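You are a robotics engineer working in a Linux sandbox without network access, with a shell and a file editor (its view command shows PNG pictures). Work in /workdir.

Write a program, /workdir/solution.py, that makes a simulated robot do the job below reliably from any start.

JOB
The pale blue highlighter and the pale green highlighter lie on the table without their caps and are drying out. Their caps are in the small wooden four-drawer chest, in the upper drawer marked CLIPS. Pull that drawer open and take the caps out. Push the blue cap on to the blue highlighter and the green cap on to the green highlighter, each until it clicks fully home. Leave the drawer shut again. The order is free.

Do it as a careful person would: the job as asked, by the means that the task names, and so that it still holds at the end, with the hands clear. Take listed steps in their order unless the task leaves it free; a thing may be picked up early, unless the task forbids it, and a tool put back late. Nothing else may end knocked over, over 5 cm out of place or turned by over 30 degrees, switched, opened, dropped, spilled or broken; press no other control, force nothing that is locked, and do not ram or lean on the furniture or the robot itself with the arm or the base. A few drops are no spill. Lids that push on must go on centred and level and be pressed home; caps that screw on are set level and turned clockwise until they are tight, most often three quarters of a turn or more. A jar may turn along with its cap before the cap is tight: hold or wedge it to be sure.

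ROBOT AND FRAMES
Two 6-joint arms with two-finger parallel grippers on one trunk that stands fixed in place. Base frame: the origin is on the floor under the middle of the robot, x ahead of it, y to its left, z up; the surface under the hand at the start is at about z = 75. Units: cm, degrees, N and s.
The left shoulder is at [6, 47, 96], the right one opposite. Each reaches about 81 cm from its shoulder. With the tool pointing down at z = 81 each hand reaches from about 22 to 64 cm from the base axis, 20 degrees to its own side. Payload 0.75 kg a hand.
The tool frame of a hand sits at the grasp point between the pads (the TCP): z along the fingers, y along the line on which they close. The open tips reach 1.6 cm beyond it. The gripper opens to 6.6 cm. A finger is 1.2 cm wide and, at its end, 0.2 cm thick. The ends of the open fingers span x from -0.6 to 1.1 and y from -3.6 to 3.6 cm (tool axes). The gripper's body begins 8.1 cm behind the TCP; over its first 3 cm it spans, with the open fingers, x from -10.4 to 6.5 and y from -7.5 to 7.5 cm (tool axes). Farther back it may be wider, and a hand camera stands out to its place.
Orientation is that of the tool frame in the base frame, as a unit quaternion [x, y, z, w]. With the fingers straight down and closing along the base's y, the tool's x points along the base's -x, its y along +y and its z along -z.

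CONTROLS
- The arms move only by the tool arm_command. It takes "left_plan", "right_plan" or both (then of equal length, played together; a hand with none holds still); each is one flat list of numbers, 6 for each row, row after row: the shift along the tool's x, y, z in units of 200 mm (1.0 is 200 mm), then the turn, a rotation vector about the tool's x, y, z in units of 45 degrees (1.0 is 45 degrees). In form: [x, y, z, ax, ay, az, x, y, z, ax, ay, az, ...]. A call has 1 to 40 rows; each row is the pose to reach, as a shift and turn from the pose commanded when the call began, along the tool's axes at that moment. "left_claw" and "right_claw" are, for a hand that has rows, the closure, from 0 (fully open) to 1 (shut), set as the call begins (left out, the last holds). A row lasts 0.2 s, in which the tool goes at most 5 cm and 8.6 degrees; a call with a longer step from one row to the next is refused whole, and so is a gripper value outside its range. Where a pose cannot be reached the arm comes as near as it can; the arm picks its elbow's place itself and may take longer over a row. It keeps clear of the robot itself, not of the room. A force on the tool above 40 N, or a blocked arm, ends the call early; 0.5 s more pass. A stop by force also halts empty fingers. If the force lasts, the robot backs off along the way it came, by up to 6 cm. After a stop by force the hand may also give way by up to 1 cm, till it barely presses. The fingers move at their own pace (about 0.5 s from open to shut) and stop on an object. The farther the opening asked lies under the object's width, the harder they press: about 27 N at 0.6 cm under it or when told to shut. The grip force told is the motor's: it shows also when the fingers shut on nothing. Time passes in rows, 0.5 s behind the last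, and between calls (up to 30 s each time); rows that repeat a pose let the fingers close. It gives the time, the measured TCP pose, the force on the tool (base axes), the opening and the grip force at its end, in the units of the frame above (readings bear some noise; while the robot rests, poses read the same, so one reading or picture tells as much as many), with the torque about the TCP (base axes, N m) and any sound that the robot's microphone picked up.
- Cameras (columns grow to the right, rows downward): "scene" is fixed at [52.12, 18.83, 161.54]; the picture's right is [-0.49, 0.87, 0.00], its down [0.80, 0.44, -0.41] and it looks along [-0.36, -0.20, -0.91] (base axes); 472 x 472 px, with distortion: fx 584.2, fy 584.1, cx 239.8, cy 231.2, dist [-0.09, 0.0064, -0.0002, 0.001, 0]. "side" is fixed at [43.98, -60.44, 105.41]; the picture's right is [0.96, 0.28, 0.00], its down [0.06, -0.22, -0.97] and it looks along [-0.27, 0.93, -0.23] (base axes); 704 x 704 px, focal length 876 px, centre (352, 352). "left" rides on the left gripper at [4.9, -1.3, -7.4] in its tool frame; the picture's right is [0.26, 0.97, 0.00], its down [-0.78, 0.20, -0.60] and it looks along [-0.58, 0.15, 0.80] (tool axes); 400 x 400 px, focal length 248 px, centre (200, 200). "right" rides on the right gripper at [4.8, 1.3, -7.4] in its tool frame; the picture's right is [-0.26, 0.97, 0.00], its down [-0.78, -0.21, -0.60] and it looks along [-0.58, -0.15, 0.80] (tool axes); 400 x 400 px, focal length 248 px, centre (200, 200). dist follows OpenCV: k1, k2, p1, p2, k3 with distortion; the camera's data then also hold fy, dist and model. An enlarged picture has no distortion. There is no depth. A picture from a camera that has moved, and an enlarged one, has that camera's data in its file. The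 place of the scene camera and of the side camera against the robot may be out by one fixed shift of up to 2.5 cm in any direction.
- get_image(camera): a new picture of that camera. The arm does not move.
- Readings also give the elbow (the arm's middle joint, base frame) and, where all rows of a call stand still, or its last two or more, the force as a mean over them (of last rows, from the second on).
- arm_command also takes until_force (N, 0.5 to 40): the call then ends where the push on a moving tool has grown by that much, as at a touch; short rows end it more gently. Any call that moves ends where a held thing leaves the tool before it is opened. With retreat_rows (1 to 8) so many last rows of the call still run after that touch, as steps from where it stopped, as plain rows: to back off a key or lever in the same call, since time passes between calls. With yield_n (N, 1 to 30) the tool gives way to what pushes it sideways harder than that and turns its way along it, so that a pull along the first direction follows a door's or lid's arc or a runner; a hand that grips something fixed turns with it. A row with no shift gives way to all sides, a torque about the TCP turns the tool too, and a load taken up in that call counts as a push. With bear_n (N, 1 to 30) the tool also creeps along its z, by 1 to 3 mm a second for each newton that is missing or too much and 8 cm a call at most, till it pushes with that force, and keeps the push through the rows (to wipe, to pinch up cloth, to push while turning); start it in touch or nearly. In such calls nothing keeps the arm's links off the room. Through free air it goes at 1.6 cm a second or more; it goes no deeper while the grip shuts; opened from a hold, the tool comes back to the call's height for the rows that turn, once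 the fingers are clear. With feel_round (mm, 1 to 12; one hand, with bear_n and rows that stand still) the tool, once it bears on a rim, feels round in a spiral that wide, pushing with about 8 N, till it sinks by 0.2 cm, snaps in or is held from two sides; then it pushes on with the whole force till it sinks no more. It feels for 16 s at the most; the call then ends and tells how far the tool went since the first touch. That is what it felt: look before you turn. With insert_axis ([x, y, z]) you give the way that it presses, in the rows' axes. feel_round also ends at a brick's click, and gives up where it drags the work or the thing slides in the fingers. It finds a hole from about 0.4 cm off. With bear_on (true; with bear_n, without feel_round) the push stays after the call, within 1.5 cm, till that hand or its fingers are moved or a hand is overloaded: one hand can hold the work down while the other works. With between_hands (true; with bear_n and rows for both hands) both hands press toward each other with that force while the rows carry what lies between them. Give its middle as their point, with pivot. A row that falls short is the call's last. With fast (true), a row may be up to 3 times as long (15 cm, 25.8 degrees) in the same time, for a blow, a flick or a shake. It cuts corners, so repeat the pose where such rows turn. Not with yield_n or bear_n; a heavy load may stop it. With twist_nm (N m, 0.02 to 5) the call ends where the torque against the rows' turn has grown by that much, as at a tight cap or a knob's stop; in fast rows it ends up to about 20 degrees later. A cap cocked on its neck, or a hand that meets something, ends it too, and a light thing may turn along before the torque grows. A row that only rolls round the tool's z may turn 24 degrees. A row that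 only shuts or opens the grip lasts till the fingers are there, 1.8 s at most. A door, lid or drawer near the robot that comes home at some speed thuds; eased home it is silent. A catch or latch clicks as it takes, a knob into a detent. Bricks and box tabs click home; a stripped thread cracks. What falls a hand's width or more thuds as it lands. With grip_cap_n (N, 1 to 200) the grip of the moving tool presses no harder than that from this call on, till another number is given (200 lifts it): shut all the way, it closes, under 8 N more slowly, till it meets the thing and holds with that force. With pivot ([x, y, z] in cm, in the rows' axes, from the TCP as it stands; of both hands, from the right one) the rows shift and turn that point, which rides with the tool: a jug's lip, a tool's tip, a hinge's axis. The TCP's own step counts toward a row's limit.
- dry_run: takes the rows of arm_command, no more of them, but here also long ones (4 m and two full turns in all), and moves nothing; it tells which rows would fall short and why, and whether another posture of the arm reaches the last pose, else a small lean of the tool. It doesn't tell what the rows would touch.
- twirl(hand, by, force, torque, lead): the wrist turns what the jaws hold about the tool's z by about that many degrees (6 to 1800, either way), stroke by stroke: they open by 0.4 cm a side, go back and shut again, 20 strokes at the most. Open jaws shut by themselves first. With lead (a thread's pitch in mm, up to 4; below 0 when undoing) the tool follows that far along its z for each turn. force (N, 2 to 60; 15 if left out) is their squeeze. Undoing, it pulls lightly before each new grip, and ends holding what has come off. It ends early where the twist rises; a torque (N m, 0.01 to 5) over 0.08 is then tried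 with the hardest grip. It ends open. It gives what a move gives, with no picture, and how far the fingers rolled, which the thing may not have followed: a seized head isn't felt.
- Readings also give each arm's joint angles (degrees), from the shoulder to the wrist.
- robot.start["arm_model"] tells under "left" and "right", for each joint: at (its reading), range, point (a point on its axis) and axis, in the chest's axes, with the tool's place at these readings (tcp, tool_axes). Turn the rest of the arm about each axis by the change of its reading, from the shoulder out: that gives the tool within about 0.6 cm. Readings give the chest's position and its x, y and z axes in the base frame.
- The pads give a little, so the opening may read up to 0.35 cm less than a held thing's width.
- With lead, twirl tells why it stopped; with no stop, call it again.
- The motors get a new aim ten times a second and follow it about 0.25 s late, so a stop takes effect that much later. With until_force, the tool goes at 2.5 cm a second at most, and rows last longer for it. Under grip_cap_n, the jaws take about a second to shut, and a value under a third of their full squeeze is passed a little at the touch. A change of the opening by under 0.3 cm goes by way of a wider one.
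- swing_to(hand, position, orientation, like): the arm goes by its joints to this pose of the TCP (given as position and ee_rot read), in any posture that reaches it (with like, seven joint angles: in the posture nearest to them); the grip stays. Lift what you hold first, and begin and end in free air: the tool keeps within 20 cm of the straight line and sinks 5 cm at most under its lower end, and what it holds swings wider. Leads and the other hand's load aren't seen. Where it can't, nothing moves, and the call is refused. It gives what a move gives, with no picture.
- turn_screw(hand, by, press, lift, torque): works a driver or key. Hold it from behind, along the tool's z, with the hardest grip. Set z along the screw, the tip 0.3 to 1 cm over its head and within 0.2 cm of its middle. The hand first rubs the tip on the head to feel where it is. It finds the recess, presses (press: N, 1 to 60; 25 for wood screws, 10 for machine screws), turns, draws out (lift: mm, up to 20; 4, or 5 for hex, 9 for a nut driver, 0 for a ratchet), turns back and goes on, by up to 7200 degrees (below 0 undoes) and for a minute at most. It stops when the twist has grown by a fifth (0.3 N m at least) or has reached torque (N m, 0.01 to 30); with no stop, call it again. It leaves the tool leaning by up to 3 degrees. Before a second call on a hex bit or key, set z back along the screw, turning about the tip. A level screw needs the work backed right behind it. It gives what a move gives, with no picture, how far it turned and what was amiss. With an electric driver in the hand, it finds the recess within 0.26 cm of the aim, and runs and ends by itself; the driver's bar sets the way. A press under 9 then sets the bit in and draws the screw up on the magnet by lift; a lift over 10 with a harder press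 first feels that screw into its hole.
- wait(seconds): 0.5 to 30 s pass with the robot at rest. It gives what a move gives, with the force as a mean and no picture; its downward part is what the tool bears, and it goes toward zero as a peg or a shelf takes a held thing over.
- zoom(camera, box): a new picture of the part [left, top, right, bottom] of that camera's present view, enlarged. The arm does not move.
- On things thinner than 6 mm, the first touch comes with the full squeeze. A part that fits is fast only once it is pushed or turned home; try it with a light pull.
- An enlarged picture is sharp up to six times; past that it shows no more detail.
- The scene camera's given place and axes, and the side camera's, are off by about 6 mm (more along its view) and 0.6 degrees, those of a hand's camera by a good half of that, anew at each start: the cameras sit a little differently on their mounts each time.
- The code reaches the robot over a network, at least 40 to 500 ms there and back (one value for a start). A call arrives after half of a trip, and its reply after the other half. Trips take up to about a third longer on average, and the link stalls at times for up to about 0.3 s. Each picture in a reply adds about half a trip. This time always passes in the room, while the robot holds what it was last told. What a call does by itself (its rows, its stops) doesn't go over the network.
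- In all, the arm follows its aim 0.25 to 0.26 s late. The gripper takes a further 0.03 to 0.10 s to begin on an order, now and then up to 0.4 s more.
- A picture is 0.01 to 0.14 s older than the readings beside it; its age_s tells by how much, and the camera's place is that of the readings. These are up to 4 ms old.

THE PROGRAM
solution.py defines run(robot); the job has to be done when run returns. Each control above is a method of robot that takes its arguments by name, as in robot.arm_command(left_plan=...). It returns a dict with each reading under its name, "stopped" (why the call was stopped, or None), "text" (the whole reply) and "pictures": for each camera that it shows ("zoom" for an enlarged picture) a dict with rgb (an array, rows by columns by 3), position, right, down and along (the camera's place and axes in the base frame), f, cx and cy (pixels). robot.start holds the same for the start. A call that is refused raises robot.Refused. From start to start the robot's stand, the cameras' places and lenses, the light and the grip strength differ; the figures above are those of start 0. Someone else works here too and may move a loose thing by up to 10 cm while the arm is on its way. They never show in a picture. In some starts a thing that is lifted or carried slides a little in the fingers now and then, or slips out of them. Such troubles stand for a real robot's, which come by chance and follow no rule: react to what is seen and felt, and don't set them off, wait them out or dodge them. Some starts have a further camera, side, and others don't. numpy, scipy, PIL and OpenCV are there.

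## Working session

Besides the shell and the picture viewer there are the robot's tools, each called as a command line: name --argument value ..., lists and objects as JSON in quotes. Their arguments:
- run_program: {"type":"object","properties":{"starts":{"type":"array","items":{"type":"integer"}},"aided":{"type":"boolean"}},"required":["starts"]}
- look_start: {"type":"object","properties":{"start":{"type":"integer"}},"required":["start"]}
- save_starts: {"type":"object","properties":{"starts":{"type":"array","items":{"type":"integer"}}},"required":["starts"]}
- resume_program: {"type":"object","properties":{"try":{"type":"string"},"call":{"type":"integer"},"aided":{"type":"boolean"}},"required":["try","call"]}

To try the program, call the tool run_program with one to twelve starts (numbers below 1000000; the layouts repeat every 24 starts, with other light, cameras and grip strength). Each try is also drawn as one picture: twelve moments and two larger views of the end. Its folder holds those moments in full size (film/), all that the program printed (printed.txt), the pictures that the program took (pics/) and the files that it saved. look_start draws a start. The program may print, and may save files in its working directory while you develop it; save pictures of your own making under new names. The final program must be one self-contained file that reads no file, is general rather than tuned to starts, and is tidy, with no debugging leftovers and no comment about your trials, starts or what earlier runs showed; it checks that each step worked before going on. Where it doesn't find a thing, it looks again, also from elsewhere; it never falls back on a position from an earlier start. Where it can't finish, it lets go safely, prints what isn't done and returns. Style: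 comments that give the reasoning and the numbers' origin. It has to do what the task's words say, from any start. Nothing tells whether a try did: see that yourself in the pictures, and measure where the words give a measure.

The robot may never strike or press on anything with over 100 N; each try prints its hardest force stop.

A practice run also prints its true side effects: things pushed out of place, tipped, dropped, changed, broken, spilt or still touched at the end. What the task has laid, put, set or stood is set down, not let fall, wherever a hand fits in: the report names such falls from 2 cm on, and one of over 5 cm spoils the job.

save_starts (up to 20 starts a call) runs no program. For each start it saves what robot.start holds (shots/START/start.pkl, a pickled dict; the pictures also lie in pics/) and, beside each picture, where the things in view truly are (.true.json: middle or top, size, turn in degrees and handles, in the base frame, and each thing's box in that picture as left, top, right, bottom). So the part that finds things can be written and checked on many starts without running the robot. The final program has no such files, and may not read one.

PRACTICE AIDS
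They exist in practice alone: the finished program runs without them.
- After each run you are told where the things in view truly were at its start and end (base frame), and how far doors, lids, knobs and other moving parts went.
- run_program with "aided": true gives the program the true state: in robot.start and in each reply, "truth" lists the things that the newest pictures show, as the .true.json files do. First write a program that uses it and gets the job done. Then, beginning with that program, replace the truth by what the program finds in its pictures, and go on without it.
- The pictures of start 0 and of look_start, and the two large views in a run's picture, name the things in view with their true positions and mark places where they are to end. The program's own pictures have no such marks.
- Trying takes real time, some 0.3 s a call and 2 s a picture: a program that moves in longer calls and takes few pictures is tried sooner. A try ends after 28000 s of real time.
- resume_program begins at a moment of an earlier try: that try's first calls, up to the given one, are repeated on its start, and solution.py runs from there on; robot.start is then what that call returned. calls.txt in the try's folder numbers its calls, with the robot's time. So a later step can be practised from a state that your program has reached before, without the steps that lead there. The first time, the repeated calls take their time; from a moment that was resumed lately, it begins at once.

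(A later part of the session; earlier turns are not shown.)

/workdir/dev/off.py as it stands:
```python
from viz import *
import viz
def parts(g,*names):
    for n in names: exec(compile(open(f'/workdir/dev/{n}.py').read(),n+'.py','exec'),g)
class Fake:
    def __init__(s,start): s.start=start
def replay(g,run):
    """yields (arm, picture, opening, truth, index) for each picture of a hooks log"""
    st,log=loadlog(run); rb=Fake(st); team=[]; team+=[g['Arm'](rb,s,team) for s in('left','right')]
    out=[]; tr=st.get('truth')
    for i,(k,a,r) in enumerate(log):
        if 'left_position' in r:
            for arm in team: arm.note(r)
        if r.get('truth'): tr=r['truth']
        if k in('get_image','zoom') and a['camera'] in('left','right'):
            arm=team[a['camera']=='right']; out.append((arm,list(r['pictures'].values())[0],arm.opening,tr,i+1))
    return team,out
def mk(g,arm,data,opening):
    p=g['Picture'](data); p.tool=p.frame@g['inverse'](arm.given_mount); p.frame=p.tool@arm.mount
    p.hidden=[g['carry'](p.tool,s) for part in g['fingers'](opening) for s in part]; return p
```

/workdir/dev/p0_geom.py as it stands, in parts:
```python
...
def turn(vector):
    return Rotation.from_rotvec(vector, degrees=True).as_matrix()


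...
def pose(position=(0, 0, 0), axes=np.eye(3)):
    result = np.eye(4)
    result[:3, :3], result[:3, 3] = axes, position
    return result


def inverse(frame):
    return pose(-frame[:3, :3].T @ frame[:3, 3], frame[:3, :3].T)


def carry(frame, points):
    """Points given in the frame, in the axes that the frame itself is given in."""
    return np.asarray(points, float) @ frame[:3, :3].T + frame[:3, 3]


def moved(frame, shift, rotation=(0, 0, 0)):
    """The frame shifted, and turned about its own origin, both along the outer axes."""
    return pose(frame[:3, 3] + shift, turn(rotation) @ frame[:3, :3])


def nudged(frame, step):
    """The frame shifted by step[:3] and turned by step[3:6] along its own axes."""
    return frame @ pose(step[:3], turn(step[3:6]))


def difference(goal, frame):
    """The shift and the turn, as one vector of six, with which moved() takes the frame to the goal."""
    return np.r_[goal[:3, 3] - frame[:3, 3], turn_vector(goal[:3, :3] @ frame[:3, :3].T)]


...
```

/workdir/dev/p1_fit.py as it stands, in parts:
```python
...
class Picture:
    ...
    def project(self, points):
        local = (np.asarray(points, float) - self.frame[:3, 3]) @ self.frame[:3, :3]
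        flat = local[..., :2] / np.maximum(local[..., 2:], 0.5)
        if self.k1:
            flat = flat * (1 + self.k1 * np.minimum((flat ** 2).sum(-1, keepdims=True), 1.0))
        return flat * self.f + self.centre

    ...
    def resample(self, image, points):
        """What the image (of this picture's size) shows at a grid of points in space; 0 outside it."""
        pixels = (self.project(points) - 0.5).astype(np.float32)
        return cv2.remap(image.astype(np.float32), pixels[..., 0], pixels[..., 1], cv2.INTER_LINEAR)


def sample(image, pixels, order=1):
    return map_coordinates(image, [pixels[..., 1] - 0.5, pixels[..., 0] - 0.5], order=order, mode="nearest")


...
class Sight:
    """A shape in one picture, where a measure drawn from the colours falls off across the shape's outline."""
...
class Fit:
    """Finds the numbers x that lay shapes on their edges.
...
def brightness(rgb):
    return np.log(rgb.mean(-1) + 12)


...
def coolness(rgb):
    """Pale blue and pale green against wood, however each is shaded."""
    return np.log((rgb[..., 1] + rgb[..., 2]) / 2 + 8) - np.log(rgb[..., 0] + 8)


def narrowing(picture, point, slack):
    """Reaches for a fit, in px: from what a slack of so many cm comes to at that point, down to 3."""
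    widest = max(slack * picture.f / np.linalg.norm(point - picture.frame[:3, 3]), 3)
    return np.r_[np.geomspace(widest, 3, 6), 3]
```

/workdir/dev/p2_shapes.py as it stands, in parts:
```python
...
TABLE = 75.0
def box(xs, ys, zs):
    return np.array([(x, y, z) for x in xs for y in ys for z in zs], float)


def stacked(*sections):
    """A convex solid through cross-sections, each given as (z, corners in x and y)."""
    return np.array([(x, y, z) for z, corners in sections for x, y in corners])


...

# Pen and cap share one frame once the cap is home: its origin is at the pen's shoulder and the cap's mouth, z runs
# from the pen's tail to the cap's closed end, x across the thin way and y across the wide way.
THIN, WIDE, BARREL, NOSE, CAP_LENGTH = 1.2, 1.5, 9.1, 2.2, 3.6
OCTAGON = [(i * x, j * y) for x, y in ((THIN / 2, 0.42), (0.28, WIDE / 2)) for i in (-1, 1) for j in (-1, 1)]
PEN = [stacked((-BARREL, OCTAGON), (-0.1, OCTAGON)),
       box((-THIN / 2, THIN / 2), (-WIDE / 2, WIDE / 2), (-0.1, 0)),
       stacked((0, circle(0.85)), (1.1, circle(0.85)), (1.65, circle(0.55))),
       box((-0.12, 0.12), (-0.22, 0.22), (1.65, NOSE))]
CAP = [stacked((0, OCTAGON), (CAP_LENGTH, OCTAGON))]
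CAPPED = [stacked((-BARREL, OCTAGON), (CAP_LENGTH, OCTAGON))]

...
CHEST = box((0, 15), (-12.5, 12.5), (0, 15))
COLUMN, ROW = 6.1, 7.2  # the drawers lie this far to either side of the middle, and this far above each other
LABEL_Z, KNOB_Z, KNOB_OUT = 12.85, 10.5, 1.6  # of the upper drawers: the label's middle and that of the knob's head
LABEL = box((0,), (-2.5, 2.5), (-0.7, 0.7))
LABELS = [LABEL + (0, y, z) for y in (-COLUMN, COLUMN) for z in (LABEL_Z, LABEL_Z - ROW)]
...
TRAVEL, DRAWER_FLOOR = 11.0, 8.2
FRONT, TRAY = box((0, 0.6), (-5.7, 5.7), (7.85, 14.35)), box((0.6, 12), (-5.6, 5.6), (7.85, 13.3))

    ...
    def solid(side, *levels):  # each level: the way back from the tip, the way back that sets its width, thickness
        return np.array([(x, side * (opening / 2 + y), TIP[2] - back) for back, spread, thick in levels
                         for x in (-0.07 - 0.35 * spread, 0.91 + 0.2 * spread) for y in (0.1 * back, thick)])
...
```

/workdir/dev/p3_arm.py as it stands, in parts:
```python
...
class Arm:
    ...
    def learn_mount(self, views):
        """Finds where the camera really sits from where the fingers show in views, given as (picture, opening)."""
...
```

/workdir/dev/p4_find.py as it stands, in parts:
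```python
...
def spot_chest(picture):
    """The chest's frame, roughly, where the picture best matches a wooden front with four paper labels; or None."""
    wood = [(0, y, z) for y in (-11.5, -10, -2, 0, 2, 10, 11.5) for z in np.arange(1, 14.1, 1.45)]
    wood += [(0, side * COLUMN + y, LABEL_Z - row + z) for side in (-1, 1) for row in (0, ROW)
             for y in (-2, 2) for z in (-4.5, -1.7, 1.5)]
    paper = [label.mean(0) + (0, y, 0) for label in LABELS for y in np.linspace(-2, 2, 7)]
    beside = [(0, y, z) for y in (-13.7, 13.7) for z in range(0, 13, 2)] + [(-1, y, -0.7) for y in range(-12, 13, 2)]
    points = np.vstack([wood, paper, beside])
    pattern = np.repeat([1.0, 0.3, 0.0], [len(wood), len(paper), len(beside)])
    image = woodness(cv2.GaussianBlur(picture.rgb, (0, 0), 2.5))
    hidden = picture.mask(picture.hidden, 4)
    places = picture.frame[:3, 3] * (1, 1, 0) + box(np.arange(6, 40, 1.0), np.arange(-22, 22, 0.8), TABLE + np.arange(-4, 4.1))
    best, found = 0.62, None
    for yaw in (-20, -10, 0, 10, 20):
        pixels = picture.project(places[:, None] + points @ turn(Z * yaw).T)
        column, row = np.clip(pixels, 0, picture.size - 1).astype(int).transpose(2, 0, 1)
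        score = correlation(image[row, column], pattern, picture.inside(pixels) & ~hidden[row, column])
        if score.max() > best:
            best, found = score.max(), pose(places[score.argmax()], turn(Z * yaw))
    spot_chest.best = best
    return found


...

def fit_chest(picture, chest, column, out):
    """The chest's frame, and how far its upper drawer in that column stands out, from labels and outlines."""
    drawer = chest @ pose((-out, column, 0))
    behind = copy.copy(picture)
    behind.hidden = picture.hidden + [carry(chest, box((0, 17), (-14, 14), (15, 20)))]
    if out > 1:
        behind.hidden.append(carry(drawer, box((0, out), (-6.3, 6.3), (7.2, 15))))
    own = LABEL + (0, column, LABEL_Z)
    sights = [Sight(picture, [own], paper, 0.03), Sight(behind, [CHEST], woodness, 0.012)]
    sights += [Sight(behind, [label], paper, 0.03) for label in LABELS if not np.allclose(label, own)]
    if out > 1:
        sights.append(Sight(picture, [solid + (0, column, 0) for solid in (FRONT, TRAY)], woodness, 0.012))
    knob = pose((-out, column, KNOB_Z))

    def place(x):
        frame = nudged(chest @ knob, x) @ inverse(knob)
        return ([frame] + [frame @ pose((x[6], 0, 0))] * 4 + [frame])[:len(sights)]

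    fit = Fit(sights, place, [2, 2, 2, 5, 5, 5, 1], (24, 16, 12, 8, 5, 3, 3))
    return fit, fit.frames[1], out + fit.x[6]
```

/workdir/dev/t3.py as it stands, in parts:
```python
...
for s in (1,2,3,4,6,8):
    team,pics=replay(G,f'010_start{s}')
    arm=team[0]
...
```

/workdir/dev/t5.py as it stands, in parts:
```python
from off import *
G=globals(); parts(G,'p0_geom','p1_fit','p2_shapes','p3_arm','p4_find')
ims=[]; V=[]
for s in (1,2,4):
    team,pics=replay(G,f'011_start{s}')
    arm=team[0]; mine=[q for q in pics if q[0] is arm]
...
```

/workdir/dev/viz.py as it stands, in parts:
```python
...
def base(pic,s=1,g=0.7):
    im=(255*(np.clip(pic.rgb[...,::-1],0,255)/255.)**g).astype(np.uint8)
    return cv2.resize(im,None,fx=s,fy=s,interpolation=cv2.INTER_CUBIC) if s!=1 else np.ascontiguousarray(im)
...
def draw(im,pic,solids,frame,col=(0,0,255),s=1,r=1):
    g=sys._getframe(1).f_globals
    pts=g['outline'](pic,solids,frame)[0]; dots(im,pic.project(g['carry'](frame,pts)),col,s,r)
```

View /workdir/pics/m.png

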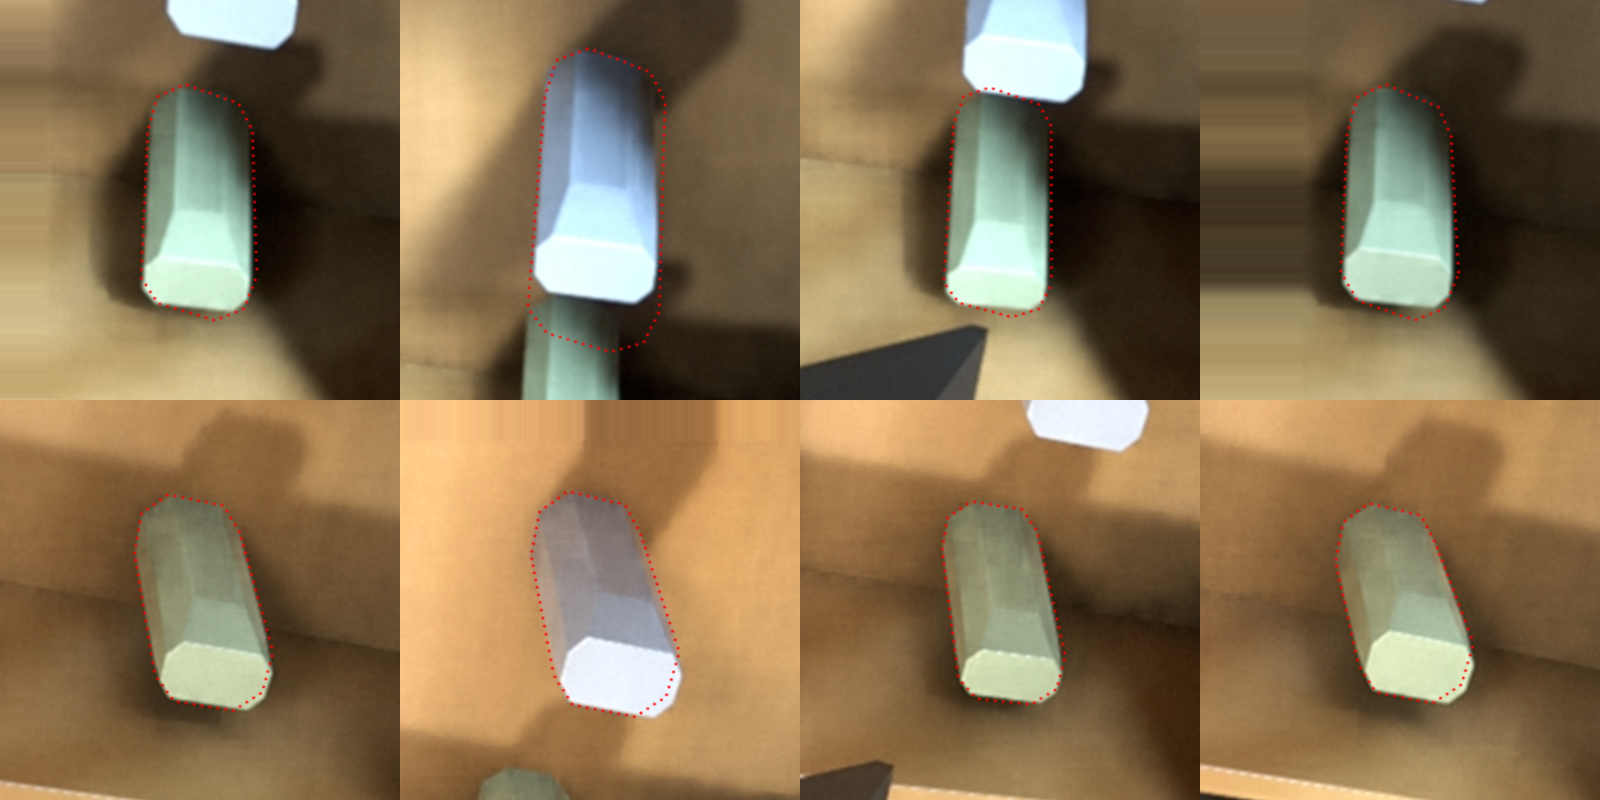

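```bash
cd /workdir; python3 - <<'EOF'
s=open('dev/p2_shapes.py').read()
s=s.replace("OCTAGON = [(i * x, j * y) for x, y in ((THIN / 2, 0.42), (0.28, WIDE / 2)) for i in (-1, 1) for j in (-1, 1)]\n",
"OCTAGON, CAP_END = octagon((THIN / 2, 0.31), (0.25, WIDE / 2)), octagon((0.43, 0.5), (0.25, 0.72))\n")
s=s.replace("# Pen and cap share","def octagon(*corners):\n    return [(i * x, j * y) for x, y in corners for i in (-1, 1) for j in (-1, 1)]\n\n\n# Pen and cap share")
s=s.replace("CAP = [stacked((0, OCTAGON), (CAP_LENGTH, OCTAGON))]","CAP = [stacked((0, OCTAGON), (2.7, OCTAGON), (CAP_LENGTH, CAP_END))]")
s=s.replace("CAPPED = [stacked((-BARREL, OCTAGON), (CAP_LENGTH, OCTAGON))]","CAPPED = [stacked((-BARREL, OCTAGON), (2.7, OCTAGON), (CAP_LENGTH, CAP_END))]")
s=s.replace("FRONT, TRAY = box((0, 0.6), (-5.7, 5.7), (7.85, 14.35)), box((0.6, 12), (-5.6, 5.6), (7.85, 13.3))","FRONT, TRAY = box((0, 0.65), (-5.7, 5.7), (7.85, 14.3)), box((0.65, 12), (-5.5, 5.5), (7.85, 13.5))")
open('dev/p2_shapes.py','w').write(s)
s=open('dev/p4_find.py').read()
i=s.index('def fit_chest')
s=s[:i]+'''def fit_chest(picture, chest, column, out, play, slack):
    """The chest's frame, and how far its upper drawer in that column stands out, from labels and outlines.

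    The drawer is believed to be out by so much, give or take play; the chest to be there, give or take slack.
    """
    drawer = chest @ pose((-out, column, 0))
    behind = copy.copy(picture)
    behind.hidden = picture.hidden + [carry(chest, box((0, 17), (-14, 14), (15, 20)))]
    parts = [(Sight(picture, [LABEL + (0, 0, LABEL_Z)], paper, 0.03), True)]
    if out > 1:
        behind.hidden.append(carry(drawer, box((0, out), (-6.3, 6.3), (7.2, 15))))
        parts.append((Sight(picture, [FRONT, TRAY], woodness, 0.015), True))
    parts.append((Sight(behind, [CHEST], woodness, 0.012), False))
    parts += [(Sight(behind, [label], paper, 0.03), False) for label in LABELS
              if not np.allclose(label.mean(0), (0, column, LABEL_Z))]
    knob = pose((0, 0, KNOB_Z))

    def place(x):
        frame = nudged(drawer @ knob, x) @ inverse(knob)
        return [frame if moves else frame @ pose((out + x[6], -column, 0)) for _, moves in parts]

    fit = Fit([sight for sight, _ in parts], place, [2, 2, 2, 5, 5, 5, play], narrowing(picture, carry(drawer, Z * KNOB_Z), slack))
    return fit, fit.frames[-1], out + fit.x[6]


def word_likeness(picture, label, word):
    """How well the ink on a label (given by the frame at its middle) correlates with the word in block letters."""
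    ys, zs = np.meshgrid(np.linspace(2.2, -2.2, 132), np.linspace(0.56, -0.56, 34))
    sheet = picture.resample(brightness(picture.rgb), carry(label, np.stack([0 * ys, ys, zs], -1)))
    ink = cv2.morphologyEx(sheet, cv2.MORPH_BLACKHAT, np.ones((9, 9), np.uint8))
    letters = []
    for letter in word:  # the labels are typewritten, so all letters take up the same room
        cell = np.zeros((60, 60), np.uint8)
        cv2.putText(cell, letter, (10, 45), cv2.FONT_HERSHEY_SIMPLEX, 1.4, 255, 3)
        left, top, width, height = cv2.boundingRect(cell)
        margin = 5 + max(16 - width // 2, 0) * (width < 10)
        letters.append(cv2.resize(cell[top:top + height, left - margin:left + width + margin], (20, 30), interpolation=cv2.INTER_AREA))
    written = np.pad(np.hstack(letters), 4).astype(np.float32)
    word_likeness.ink, word_likeness.written = ink, written
    return max(cv2.matchTemplate(cv2.GaussianBlur(ink, (0, 0), 1.5),
                                 cv2.GaussianBlur(cv2.resize(written, (width, height), interpolation=cv2.INTER_AREA), (0, 0), 1.5),
                                 cv2.TM_CCOEFF_NORMED).max() for width in range(70, 120, 2) for height in range(20, 34, 2))
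'''
s=s.replace("margin = 5 + max(16 - width // 2, 0) * (width < 10)","margin = max(4, 14 - width // 2)").replace("(60, 60), np.uint8","(60, 70), np.uint8").replace("(10, 45)","(20, 45)")
open('dev/p4_find.py','w').write(s)
EOF
cat > dev/t6.py <<'EOF'
from off import *
G=globals(); parts(G,'p0_geom','p1_fit','p2_shapes','p3_arm','p4_find')
ims=[]
for s in (1,2,4):
    team,pics=replay(G,f'011_start{s}')
    arm=team[0]; mine=[q for q in pics if q[0] is arm]
    arm.learn_mount([(mk(G,a,d,o),o) for a,d,o,t,i in mine[:2]])
    P=[mk(G,a,d,o) for a,d,o,t,i in mine]
    ch=spot_chest(P[2]); f,ch,out=fit_chest(P[2],ch,-COLUMN,0,.02,1.0); print(f.share)
    f,ch,out=fit_chest(P[3],ch,-COLUMN,0,.02,1.0); print(f.share,difference(ch,pose()))
    for p,c in zip(P[4:6],(-COLUMN,COLUMN)):
        r=[round(float(word_likeness(p,ch@pose((0,c,LABEL_Z)),w)),2) for w in('TAPES','CLIPS')]; print(s,c,r)
        ink=word_likeness.ink; ims.append(cv2.cvtColor(cv2.resize((ink/ink.max()*255).astype(np.uint8),None,fx=3,fy=3),cv2.COLOR_GRAY2BGR))
    for p in P[6:9]:
        f,ch,out=fit_chest(p,ch,-COLUMN,0,1,1.2); print('  near',f.share,difference(ch,pose()),out)
    if s>1:
      for p in P[9:11]:
        f,ch,out=fit_chest(p,ch,-COLUMN,10.9,.5,1.2); print('  open',f.share,difference(ch,pose()),out)
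ims.append(cv2.cvtColor(cv2.resize(word_likeness.written.astype(np.uint8),None,fx=3,fy=3),cv2.COLOR_GRAY2BGR))
sheet(ims,2)
EOF
cd dev; python3 t6.py
```

```text
[0.9  0.94 0.56 1.   0.58]
[1.   0.95 0.74 0.96 0.75] [31.97 18.56 72.95 -1.4   3.91  4.06]
1 -6.1 [0.43, 0.74]
1 6.1 [0.82, 0.48]
  near [0.96 0.83 1.   0.62 0.97] [32.53 17.8  73.78 -1.85  3.54  5.51] 0.18035287653773072
  near [0.62 0.88 1.   1.   0.93] [33.57 16.76 73.82 -2.03  3.35 10.58] -0.021663412190258084
  near [0.4  0.38 0.09 0.   0.  ] [33.95 18.23 73.98 -2.83  3.19  3.8 ] -2.0334609054931945
[1.   0.97 0.9  1.   0.79]
[1.   0.93 1.   1.   1.  ] [44.01 17.52 75.48  1.7  -1.23 -0.89]
2 -6.1 [0.45, 0.73]
2 6.1 [0.82, 0.49]
  near [1.   0.92 1.   1.   1.  ] [44.01 17.27 75.42  1.68 -0.92 -1.08] 0.10813025319519091
  near [1.   0.89 1.   0.   1.  ] [43.93 17.17 75.36  1.94 -0.62 -1.23] 0.19134590301792248
  near [1.   0.94 1.   0.   1.  ] [43.93 17.1  75.29  1.87 -0.64 -1.35] 0.1426327679167941
  open [0.86 0.79 1.   0.   0.   0.  ] [43.56 16.79 76.11  0.58 -3.06 -2.84] 10.309964885827034
  open [0.49 0.91 1.   0.   0.   0.57] [43.71 17.6  74.91  2.4  -1.12 -1.7 ] 10.801272823136406
[0.77 0.97 0.83 0.61 0.8 ]
[1.   0.97 0.92 1.   0.79] [39.91 16.35 75.47  1.21 -2.62 -2.4 ]
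4 -6.1 [0.45, 0.74]
4 6.1 [0.81, 0.49]
  near [1.   0.89 1.   1.   0.97] [39.6  16.31 75.32  1.31 -2.22 -2.86] 0.1072067137139687
  near [1.  0.9 1.  1.  1. ] [39.38 16.27 75.16  1.47 -1.9  -2.95] 0.13995864151417617
  near [1.   0.96 1.   0.   1.  ] [39.27 16.21 75.1   1.44 -1.76 -3.  ] 0.14274552078164013
  open [0.48 0.76 0.85 0.   0.   0.  ] [39.21 15.62 75.91 -0.09 -3.64 -4.97] 10.481628026201825
  open [0.43 0.83 0.94 0.   0.   0.  ] [39.82 17.32 74.41  2.86 -2.1  -3.39] 10.789788608758693
```

View /workdir/pics/m.png

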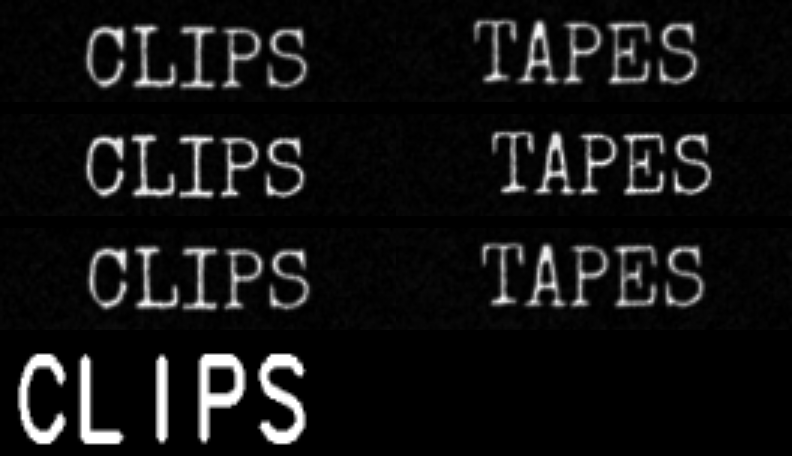

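```bash
cd /workdir; python3 - <<'EOF'
s=open('dev/p4_find.py').read()
s=s.replace("    spot_chest.best = best\n","").replace("    word_likeness.ink, word_likeness.written = ink, written\n","")
s+='''

# ---------------------------------------------------------------- finding pens and caps

class Thing:
    """A pen or a cap as one picture shows it."""

    def __init__(self, picture, shape, guess, measure, spread, slack):
        self.shape, self.measure = shape, measure
        middle = pose(middle_of(shape))
        sight = Sight(picture, shape, measure, 0.02)
        self.fit = Fit([sight], lambda x: [nudged(guess @ middle, x) @ inverse(middle)], spread,
                       narrowing(picture, carry(guess, middle[:3, 3]), slack))
        self.frame, self.share, self.seen = self.fit.frames[0], self.fit.share[0], self.fit.seen[0]
        self.middle = carry(self.frame, middle[:3, 3])
        body = picture.rgb[picture.mask([carry(self.frame, shape[0])], -1) & ~sight.blocked]
        body = body[body.max(-1) < 250]  # overexposed parts have lost their hue
        self.tint = np.log(body[:, 2].sum() / body[:, 1].sum()) if len(body) > 8 else np.nan  # blue over green


def middle_of(shape):
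    return (np.vstack(shape).min(0) + np.vstack(shape).max(0)) / 2


LYING = [turn(Z * yaw) @ turn(Y * 90) for yaw in range(0, 360, 6)]
STANDING = [turn(Z * yaw) for yaw in range(0, 180, 30)]


def search(picture, mask, ground, kinds, measure):
    """The things that rest on the ground (a frame with z up) and fill the mask. Kinds are (shape, ways to rest)."""
    hidden = picture.mask(picture.hidden, 3)
    mask, things = mask & ~hidden, []
    camera = carry(inverse(ground), picture.frame[:3, 3])
    for _ in range(8):
        pixels = np.argwhere(mask)[:, ::-1]
        pixels = pixels[::max(len(pixels) // 1200, 2)] + 0.5
        rays = np.c_[(pixels - picture.centre) / picture.f, np.ones(len(pixels))] @ (ground[:3, :3].T @ picture.frame[:3, :3]).T
        rays = rays[rays[:, 2] < -0.3]
        if len(rays) < 10:
            break
        filled = np.where(hidden, 0.5, cv2.GaussianBlur(mask.astype(np.float32), (0, 0), 1.0))
        tried = []
        for shape, ways in kinds:
            corners = shape[0][:8] * (0.8, 0.8, 0)
            low, high = np.vstack(shape)[:, 2].min(), shape[0][:, 2].max()
            inner = np.vstack([corners[k % 2::2] + Z * z for k, z in enumerate(np.linspace(low + 0.2, high - 0.2, 8))])
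            inner = np.vstack([inner] + [solid.mean(0) for solid in shape[2:] for _ in range(3)]) - middle_of(shape)
            height = -(np.vstack(shape) - middle_of(shape)).dot(ways[0][2]).min()
            places = camera + rays * ((height - camera[2]) / rays[:, 2:])
            scores = np.array([sample(filled, picture.project(carry(ground, places[:, None] + inner @ axes.T)), 0).mean(-1)
                               for axes in ways])
            way, place = np.unravel_index(scores.argmax(), scores.shape)
            if scores.max() < 0.7:
                continue
            for flip in (0, 180) if shape is PEN else (0,):
                guess = ground @ pose(places[place], turn(Z * flip) @ ways[way]) @ pose(-middle_of(shape))
                spread = [1, 1, 1, 4, 6, 3] if ways is LYING else [0.5, 0.5, 0.5, 2, 2, 12]
                tried.append(Thing(picture, shape, guess, measure, spread, 0.7))
        if not tried:
            break
        best = max(tried, key=lambda thing: thing.seen * (thing.share - 0.4))
        if best.share > 0.6:
            things.append(best)
        mask = mask & ~picture.mask([carry(best.frame, solid) for solid in best.shape], 4)
    return things


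def on_table(picture):
    """Pens and caps on the table: pale things much brighter than the table on both sides of them."""
    rgb = cv2.GaussianBlur(picture.rgb, (0, 0), 1.0)
    size = int(2.8 * picture.f / (picture.frame[2, 3] - TABLE)) | 1
    around = cv2.morphologyEx(brightness(rgb), cv2.MORPH_OPEN, cv2.getStructuringElement(cv2.MORPH_ELLIPSE, (size, size)))
    mask = (brightness(rgb) - around > 0.4) & (coolness(rgb) > -0.15)
    return search(picture, mask, pose(Z * TABLE), [(PEN, LYING), (CAPPED, LYING), (CAP, LYING), (CAP, STANDING)], brightness)


def in_drawer(picture, drawer):
    """Caps in the open drawer: what is not wood-coloured, seen through its open top."""
    image = coolness(cv2.GaussianBlur(picture.rgb, (0, 0), 1.2))
    inside = picture.mask([carry(drawer, box((0.7, TRAVEL), (-5.1, 5.1), (13.5,)))]) & ~picture.mask(picture.hidden, 3)
    if not inside.any():
        return []
    mask = inside & (image > np.median(image[inside]) + 0.17)
    return search(picture, mask, drawer @ pose(Z * DRAWER_FLOOR), [(CAP, STANDING), (CAP, LYING)], coolness)
'''
open('dev/p4_find.py','w').write(s)
EOF
cat > dev/t7.py <<'EOF'
from off import *
G=globals(); parts(G,'p0_geom','p1_fit','p2_shapes','p3_arm','p4_find')
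ims=[]
def nm(t): return {id(PEN):'pen',id(CAP):'cap',id(CAPPED):'capped'}[id(t.shape)]
def rep(p,T):
    im=base(p)
    for t in T: draw(im,p,t.shape,t.frame,(0,0,255),r=.6)
    ims.append(im[:300]); return [(nm(t),t.middle.round(1).tolist(),t.frame[:3,2].round(2).tolist(),round(t.share,2),t.seen,round(float(t.tint),2)) for t in T]
for s in (1,2,3,4,6,8):
    team,pics=replay(G,f'010_start{s}')
    arm=team[1]; mine=[q for q in pics if q[0] is arm]
    arm.learn_mount([(mk(G,a,d,o),o) for a,d,o,t,i in mine[:2]])
    for k in (0,4):
        p=mk(G,*mine[k][:3]); t=time.time(); print(s,k,rep(p,on_table(p)),'%.1fs'%(time.time()-t))
for s,c0,out in ((2,[43.93,17.1,75.29,1.87,-.64,-1.35],10.97),(4,[39.1,16.3,75.1,1.44,-1.76,-4.],10.59)):
    team,pics=replay(G,f'011_start{s}')
    arm=team[0]; mine=[q for q in pics if q[0] is arm]
    arm.learn_mount([(mk(G,a,d,o),o) for a,d,o,t,i in mine[:2]])
    ch=moved(pose(),c0[:3],c0[3:])
    for k in (10,11):
        p=mk(G,*mine[k][:3]); f,ch,o2=fit_chest(p,ch,-COLUMN,out,.1,1.5); D=ch@pose((-o2,-COLUMN,0)); T=in_drawer(p,D)
        print(s,k,f.share,rep(p,T),[carry(inverse(D),t.middle).round(2).tolist() for t in T])
        draw(ims[-1],p,[FRONT,TRAY],D,(0,255,0),r=.6)
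sheet(ims,4)
EOF
cd dev; python3 t7.py 2>&1 | sed 's/np.float64//g; s/np.int64//g'
```

```text
1 0 [('pen', [37.2, -10.0, 76.6], [-0.02, 1.0, -0.02], (1.0), (58), -0.15), ('pen', [140.2, -60.6, 75.4], [0.95, -0.31, 0.01], (1.0), (4), -0.27), ('capped', [103.8, -3.5, 75.7], [0.99, 0.12, 0.0], (0.69), (16), -0.06), ('cap', [47.0, -35.7, 75.6], [0.1, -1.0, -0.0], (0.86), (14), -0.0)] 4.7s
1 4 [('pen', [38.1, -8.9, 76.5], [-0.03, 1.0, 0.07], (0.97), (95), -0.1)] 1.3s
2 0 [('pen', [46.4, -7.1, 75.9], [0.1, 0.99, 0.03], (0.98), (46), -0.18), ('pen', [36.4, -6.1, 76.4], [0.08, 1.0, 0.0], (0.93), (58), 0.09), ('pen', [101.4, -4.5, 75.5], [-0.2, -0.98, 0.0], (0.7), (20), -0.14), ('pen', [53.4, -21.7, 75.7], [0.19, 0.98, -0.03], (0.78), (37), -0.02), ('capped', [113.3, -7.1, 75.7], [1.0, 0.02, 0.0], (0.86), (14), 0.01)] 4.8s
2 4 [('pen', [48.1, -8.9, 76.6], [0.11, 0.99, 0.06], (1.0), (98), -0.2), ('pen', [38.2, -7.8, 77.2], [0.04, 1.0, 0.0], (0.98), (62), 0.02)] 1.4s
3 0 [('pen', [43.4, -13.3, 76.2], [0.01, 1.0, 0.02], (1.0), (47), -0.18), ('pen', [109.9, 4.7, 75.8], [0.98, 0.21, -0.01], (1.0), (8), -0.03), ('pen', [119.5, -9.1, 75.5], [1.0, -0.0, 0.0], (0.83), (6), -0.05), ('cap', [80.3, -29.0, 75.9], [-0.98, 0.21, 0.01], (0.67), (9), -0.01), ('cap', [33.4, -17.0, 76.1], [0.0, 1.0, 0.0], (0.93), (27), 0.1), ('cap', [51.3, -48.8, 75.5], [0.0, 1.0, 0.01], (0.83), (12), -0.01)] 4.1s
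3 4 [('pen', [43.0, -14.1, 76.0], [0.02, 1.0, 0.05], (0.98), (95), -0.19), ('pen', [39.6, -13.6, 75.6], [0.01, 1.0, -0.01], (1.0), (91), 0.07)] 1.5s
4 0 [('pen', [43.6, -8.2, 76.2], [-0.01, 1.0, 0.01], (1.0), (51), -0.17), ('capped', [124.6, 0.0, 75.4], [0.99, 0.11, 0.02], (0.77), (13), -0.04), ('capped', [94.9, -39.1, 76.1], [0.01, 1.0, 0.05], (0.62), (26), -0.01), ('capped', [163.4, 2.3, 75.6], [0.81, 0.59, -0.01], (1.0), (3), -0.05), ('pen', [74.6, -18.2, 75.5], [-0.95, -0.3, -0.0], (0.63), (19), 0.01)] 4.9s
4 4 [('pen', [43.0, -8.5, 75.9], [-0.01, 1.0, -0.01], (1.0), (93), -0.09), ('cap', [33.1, -6.8, 75.4], [-0.0, 1.0, 0.01], (0.85), (34), 0.02)] 1.2s
6 0 [('pen', [38.4, -9.4, 76.2], [-0.01, 1.0, -0.01], (1.0), (56), -0.21), ('pen', [103.2, -3.9, 75.9], [-0.99, -0.11, -0.01], (0.67), (9), -0.19), ('pen', [145.5, -64.1, 75.4], [0.92, -0.4, 0.01], (1.0), (3), nan)] 4.7s
6 4 [('pen', [37.9, -9.1, 75.9], [-0.01, 1.0, 0.03], (0.97), (92), -0.25), ('cap', [28.0, -7.5, 75.5], [0.14, 0.99, 0.1], (0.88), (24), 0.02)] 1.4s
8 0 [('pen', [42.3, -14.4, 76.0], [0.0, 1.0, 0.01], (1.0), (48), -0.13), ('pen', [51.3, -27.8, 75.5], [-0.05, 1.0, -0.06], (0.67), (27), 0.03), ('pen', [49.6, -53.8, 75.6], [-0.2, -0.98, 0.01], (0.86), (7), -0.01)] 4.3s
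8 4 [('pen', [42.9, -14.4, 76.0], [0.02, 1.0, 0.02], (0.98), (91), -0.16)] 1.1s
2 10 [0.46 0.9  0.94 0.   0.   0.61] [('cap', [40.2, 11.4, 84.7], [-0.01, -0.04, 1.0], (1.0), (18), -0.02), ('cap', [40.2, 7.3, 84.4], [-0.01, -0.04, 1.0], (1.0), (18), -0.24)] [[7.72, 0.17, 10.07], [7.81, -3.88, 9.95]]
2 11 [0.48 0.94 0.   0.   0.   0.  ] [('cap', [40.2, 11.3, 83.2], [-0.56, 0.83, 0.01], (0.63), (27), -0.1)] [[7.76, 0.07, 8.76]]
4 10 [0.4  0.81 0.89 0.   0.   0.  ] [('cap', [36.2, 11.1, 84.0], [-0.04, -0.05, 1.0], (0.82), (17), -0.03), ('cap', [36.1, 7.0, 83.8], [-0.04, -0.05, 1.0], (0.78), (18), -0.16)] [[7.88, 0.24, 9.98], [8.06, -3.9, 9.97]]
4 11 [0.49 0.93 0.   0.   0.   0.  ] [('cap', [36.4, 5.5, 83.1], [-0.48, 0.88, -0.02], (0.75), (28), -0.1), ('cap', [36.2, 10.3, 84.4], [-0.1, -0.01, 1.0], (0.66), (29), 0.13)] [[8.28, -4.54, 8.77], [7.82, 0.25, 9.98]]
```

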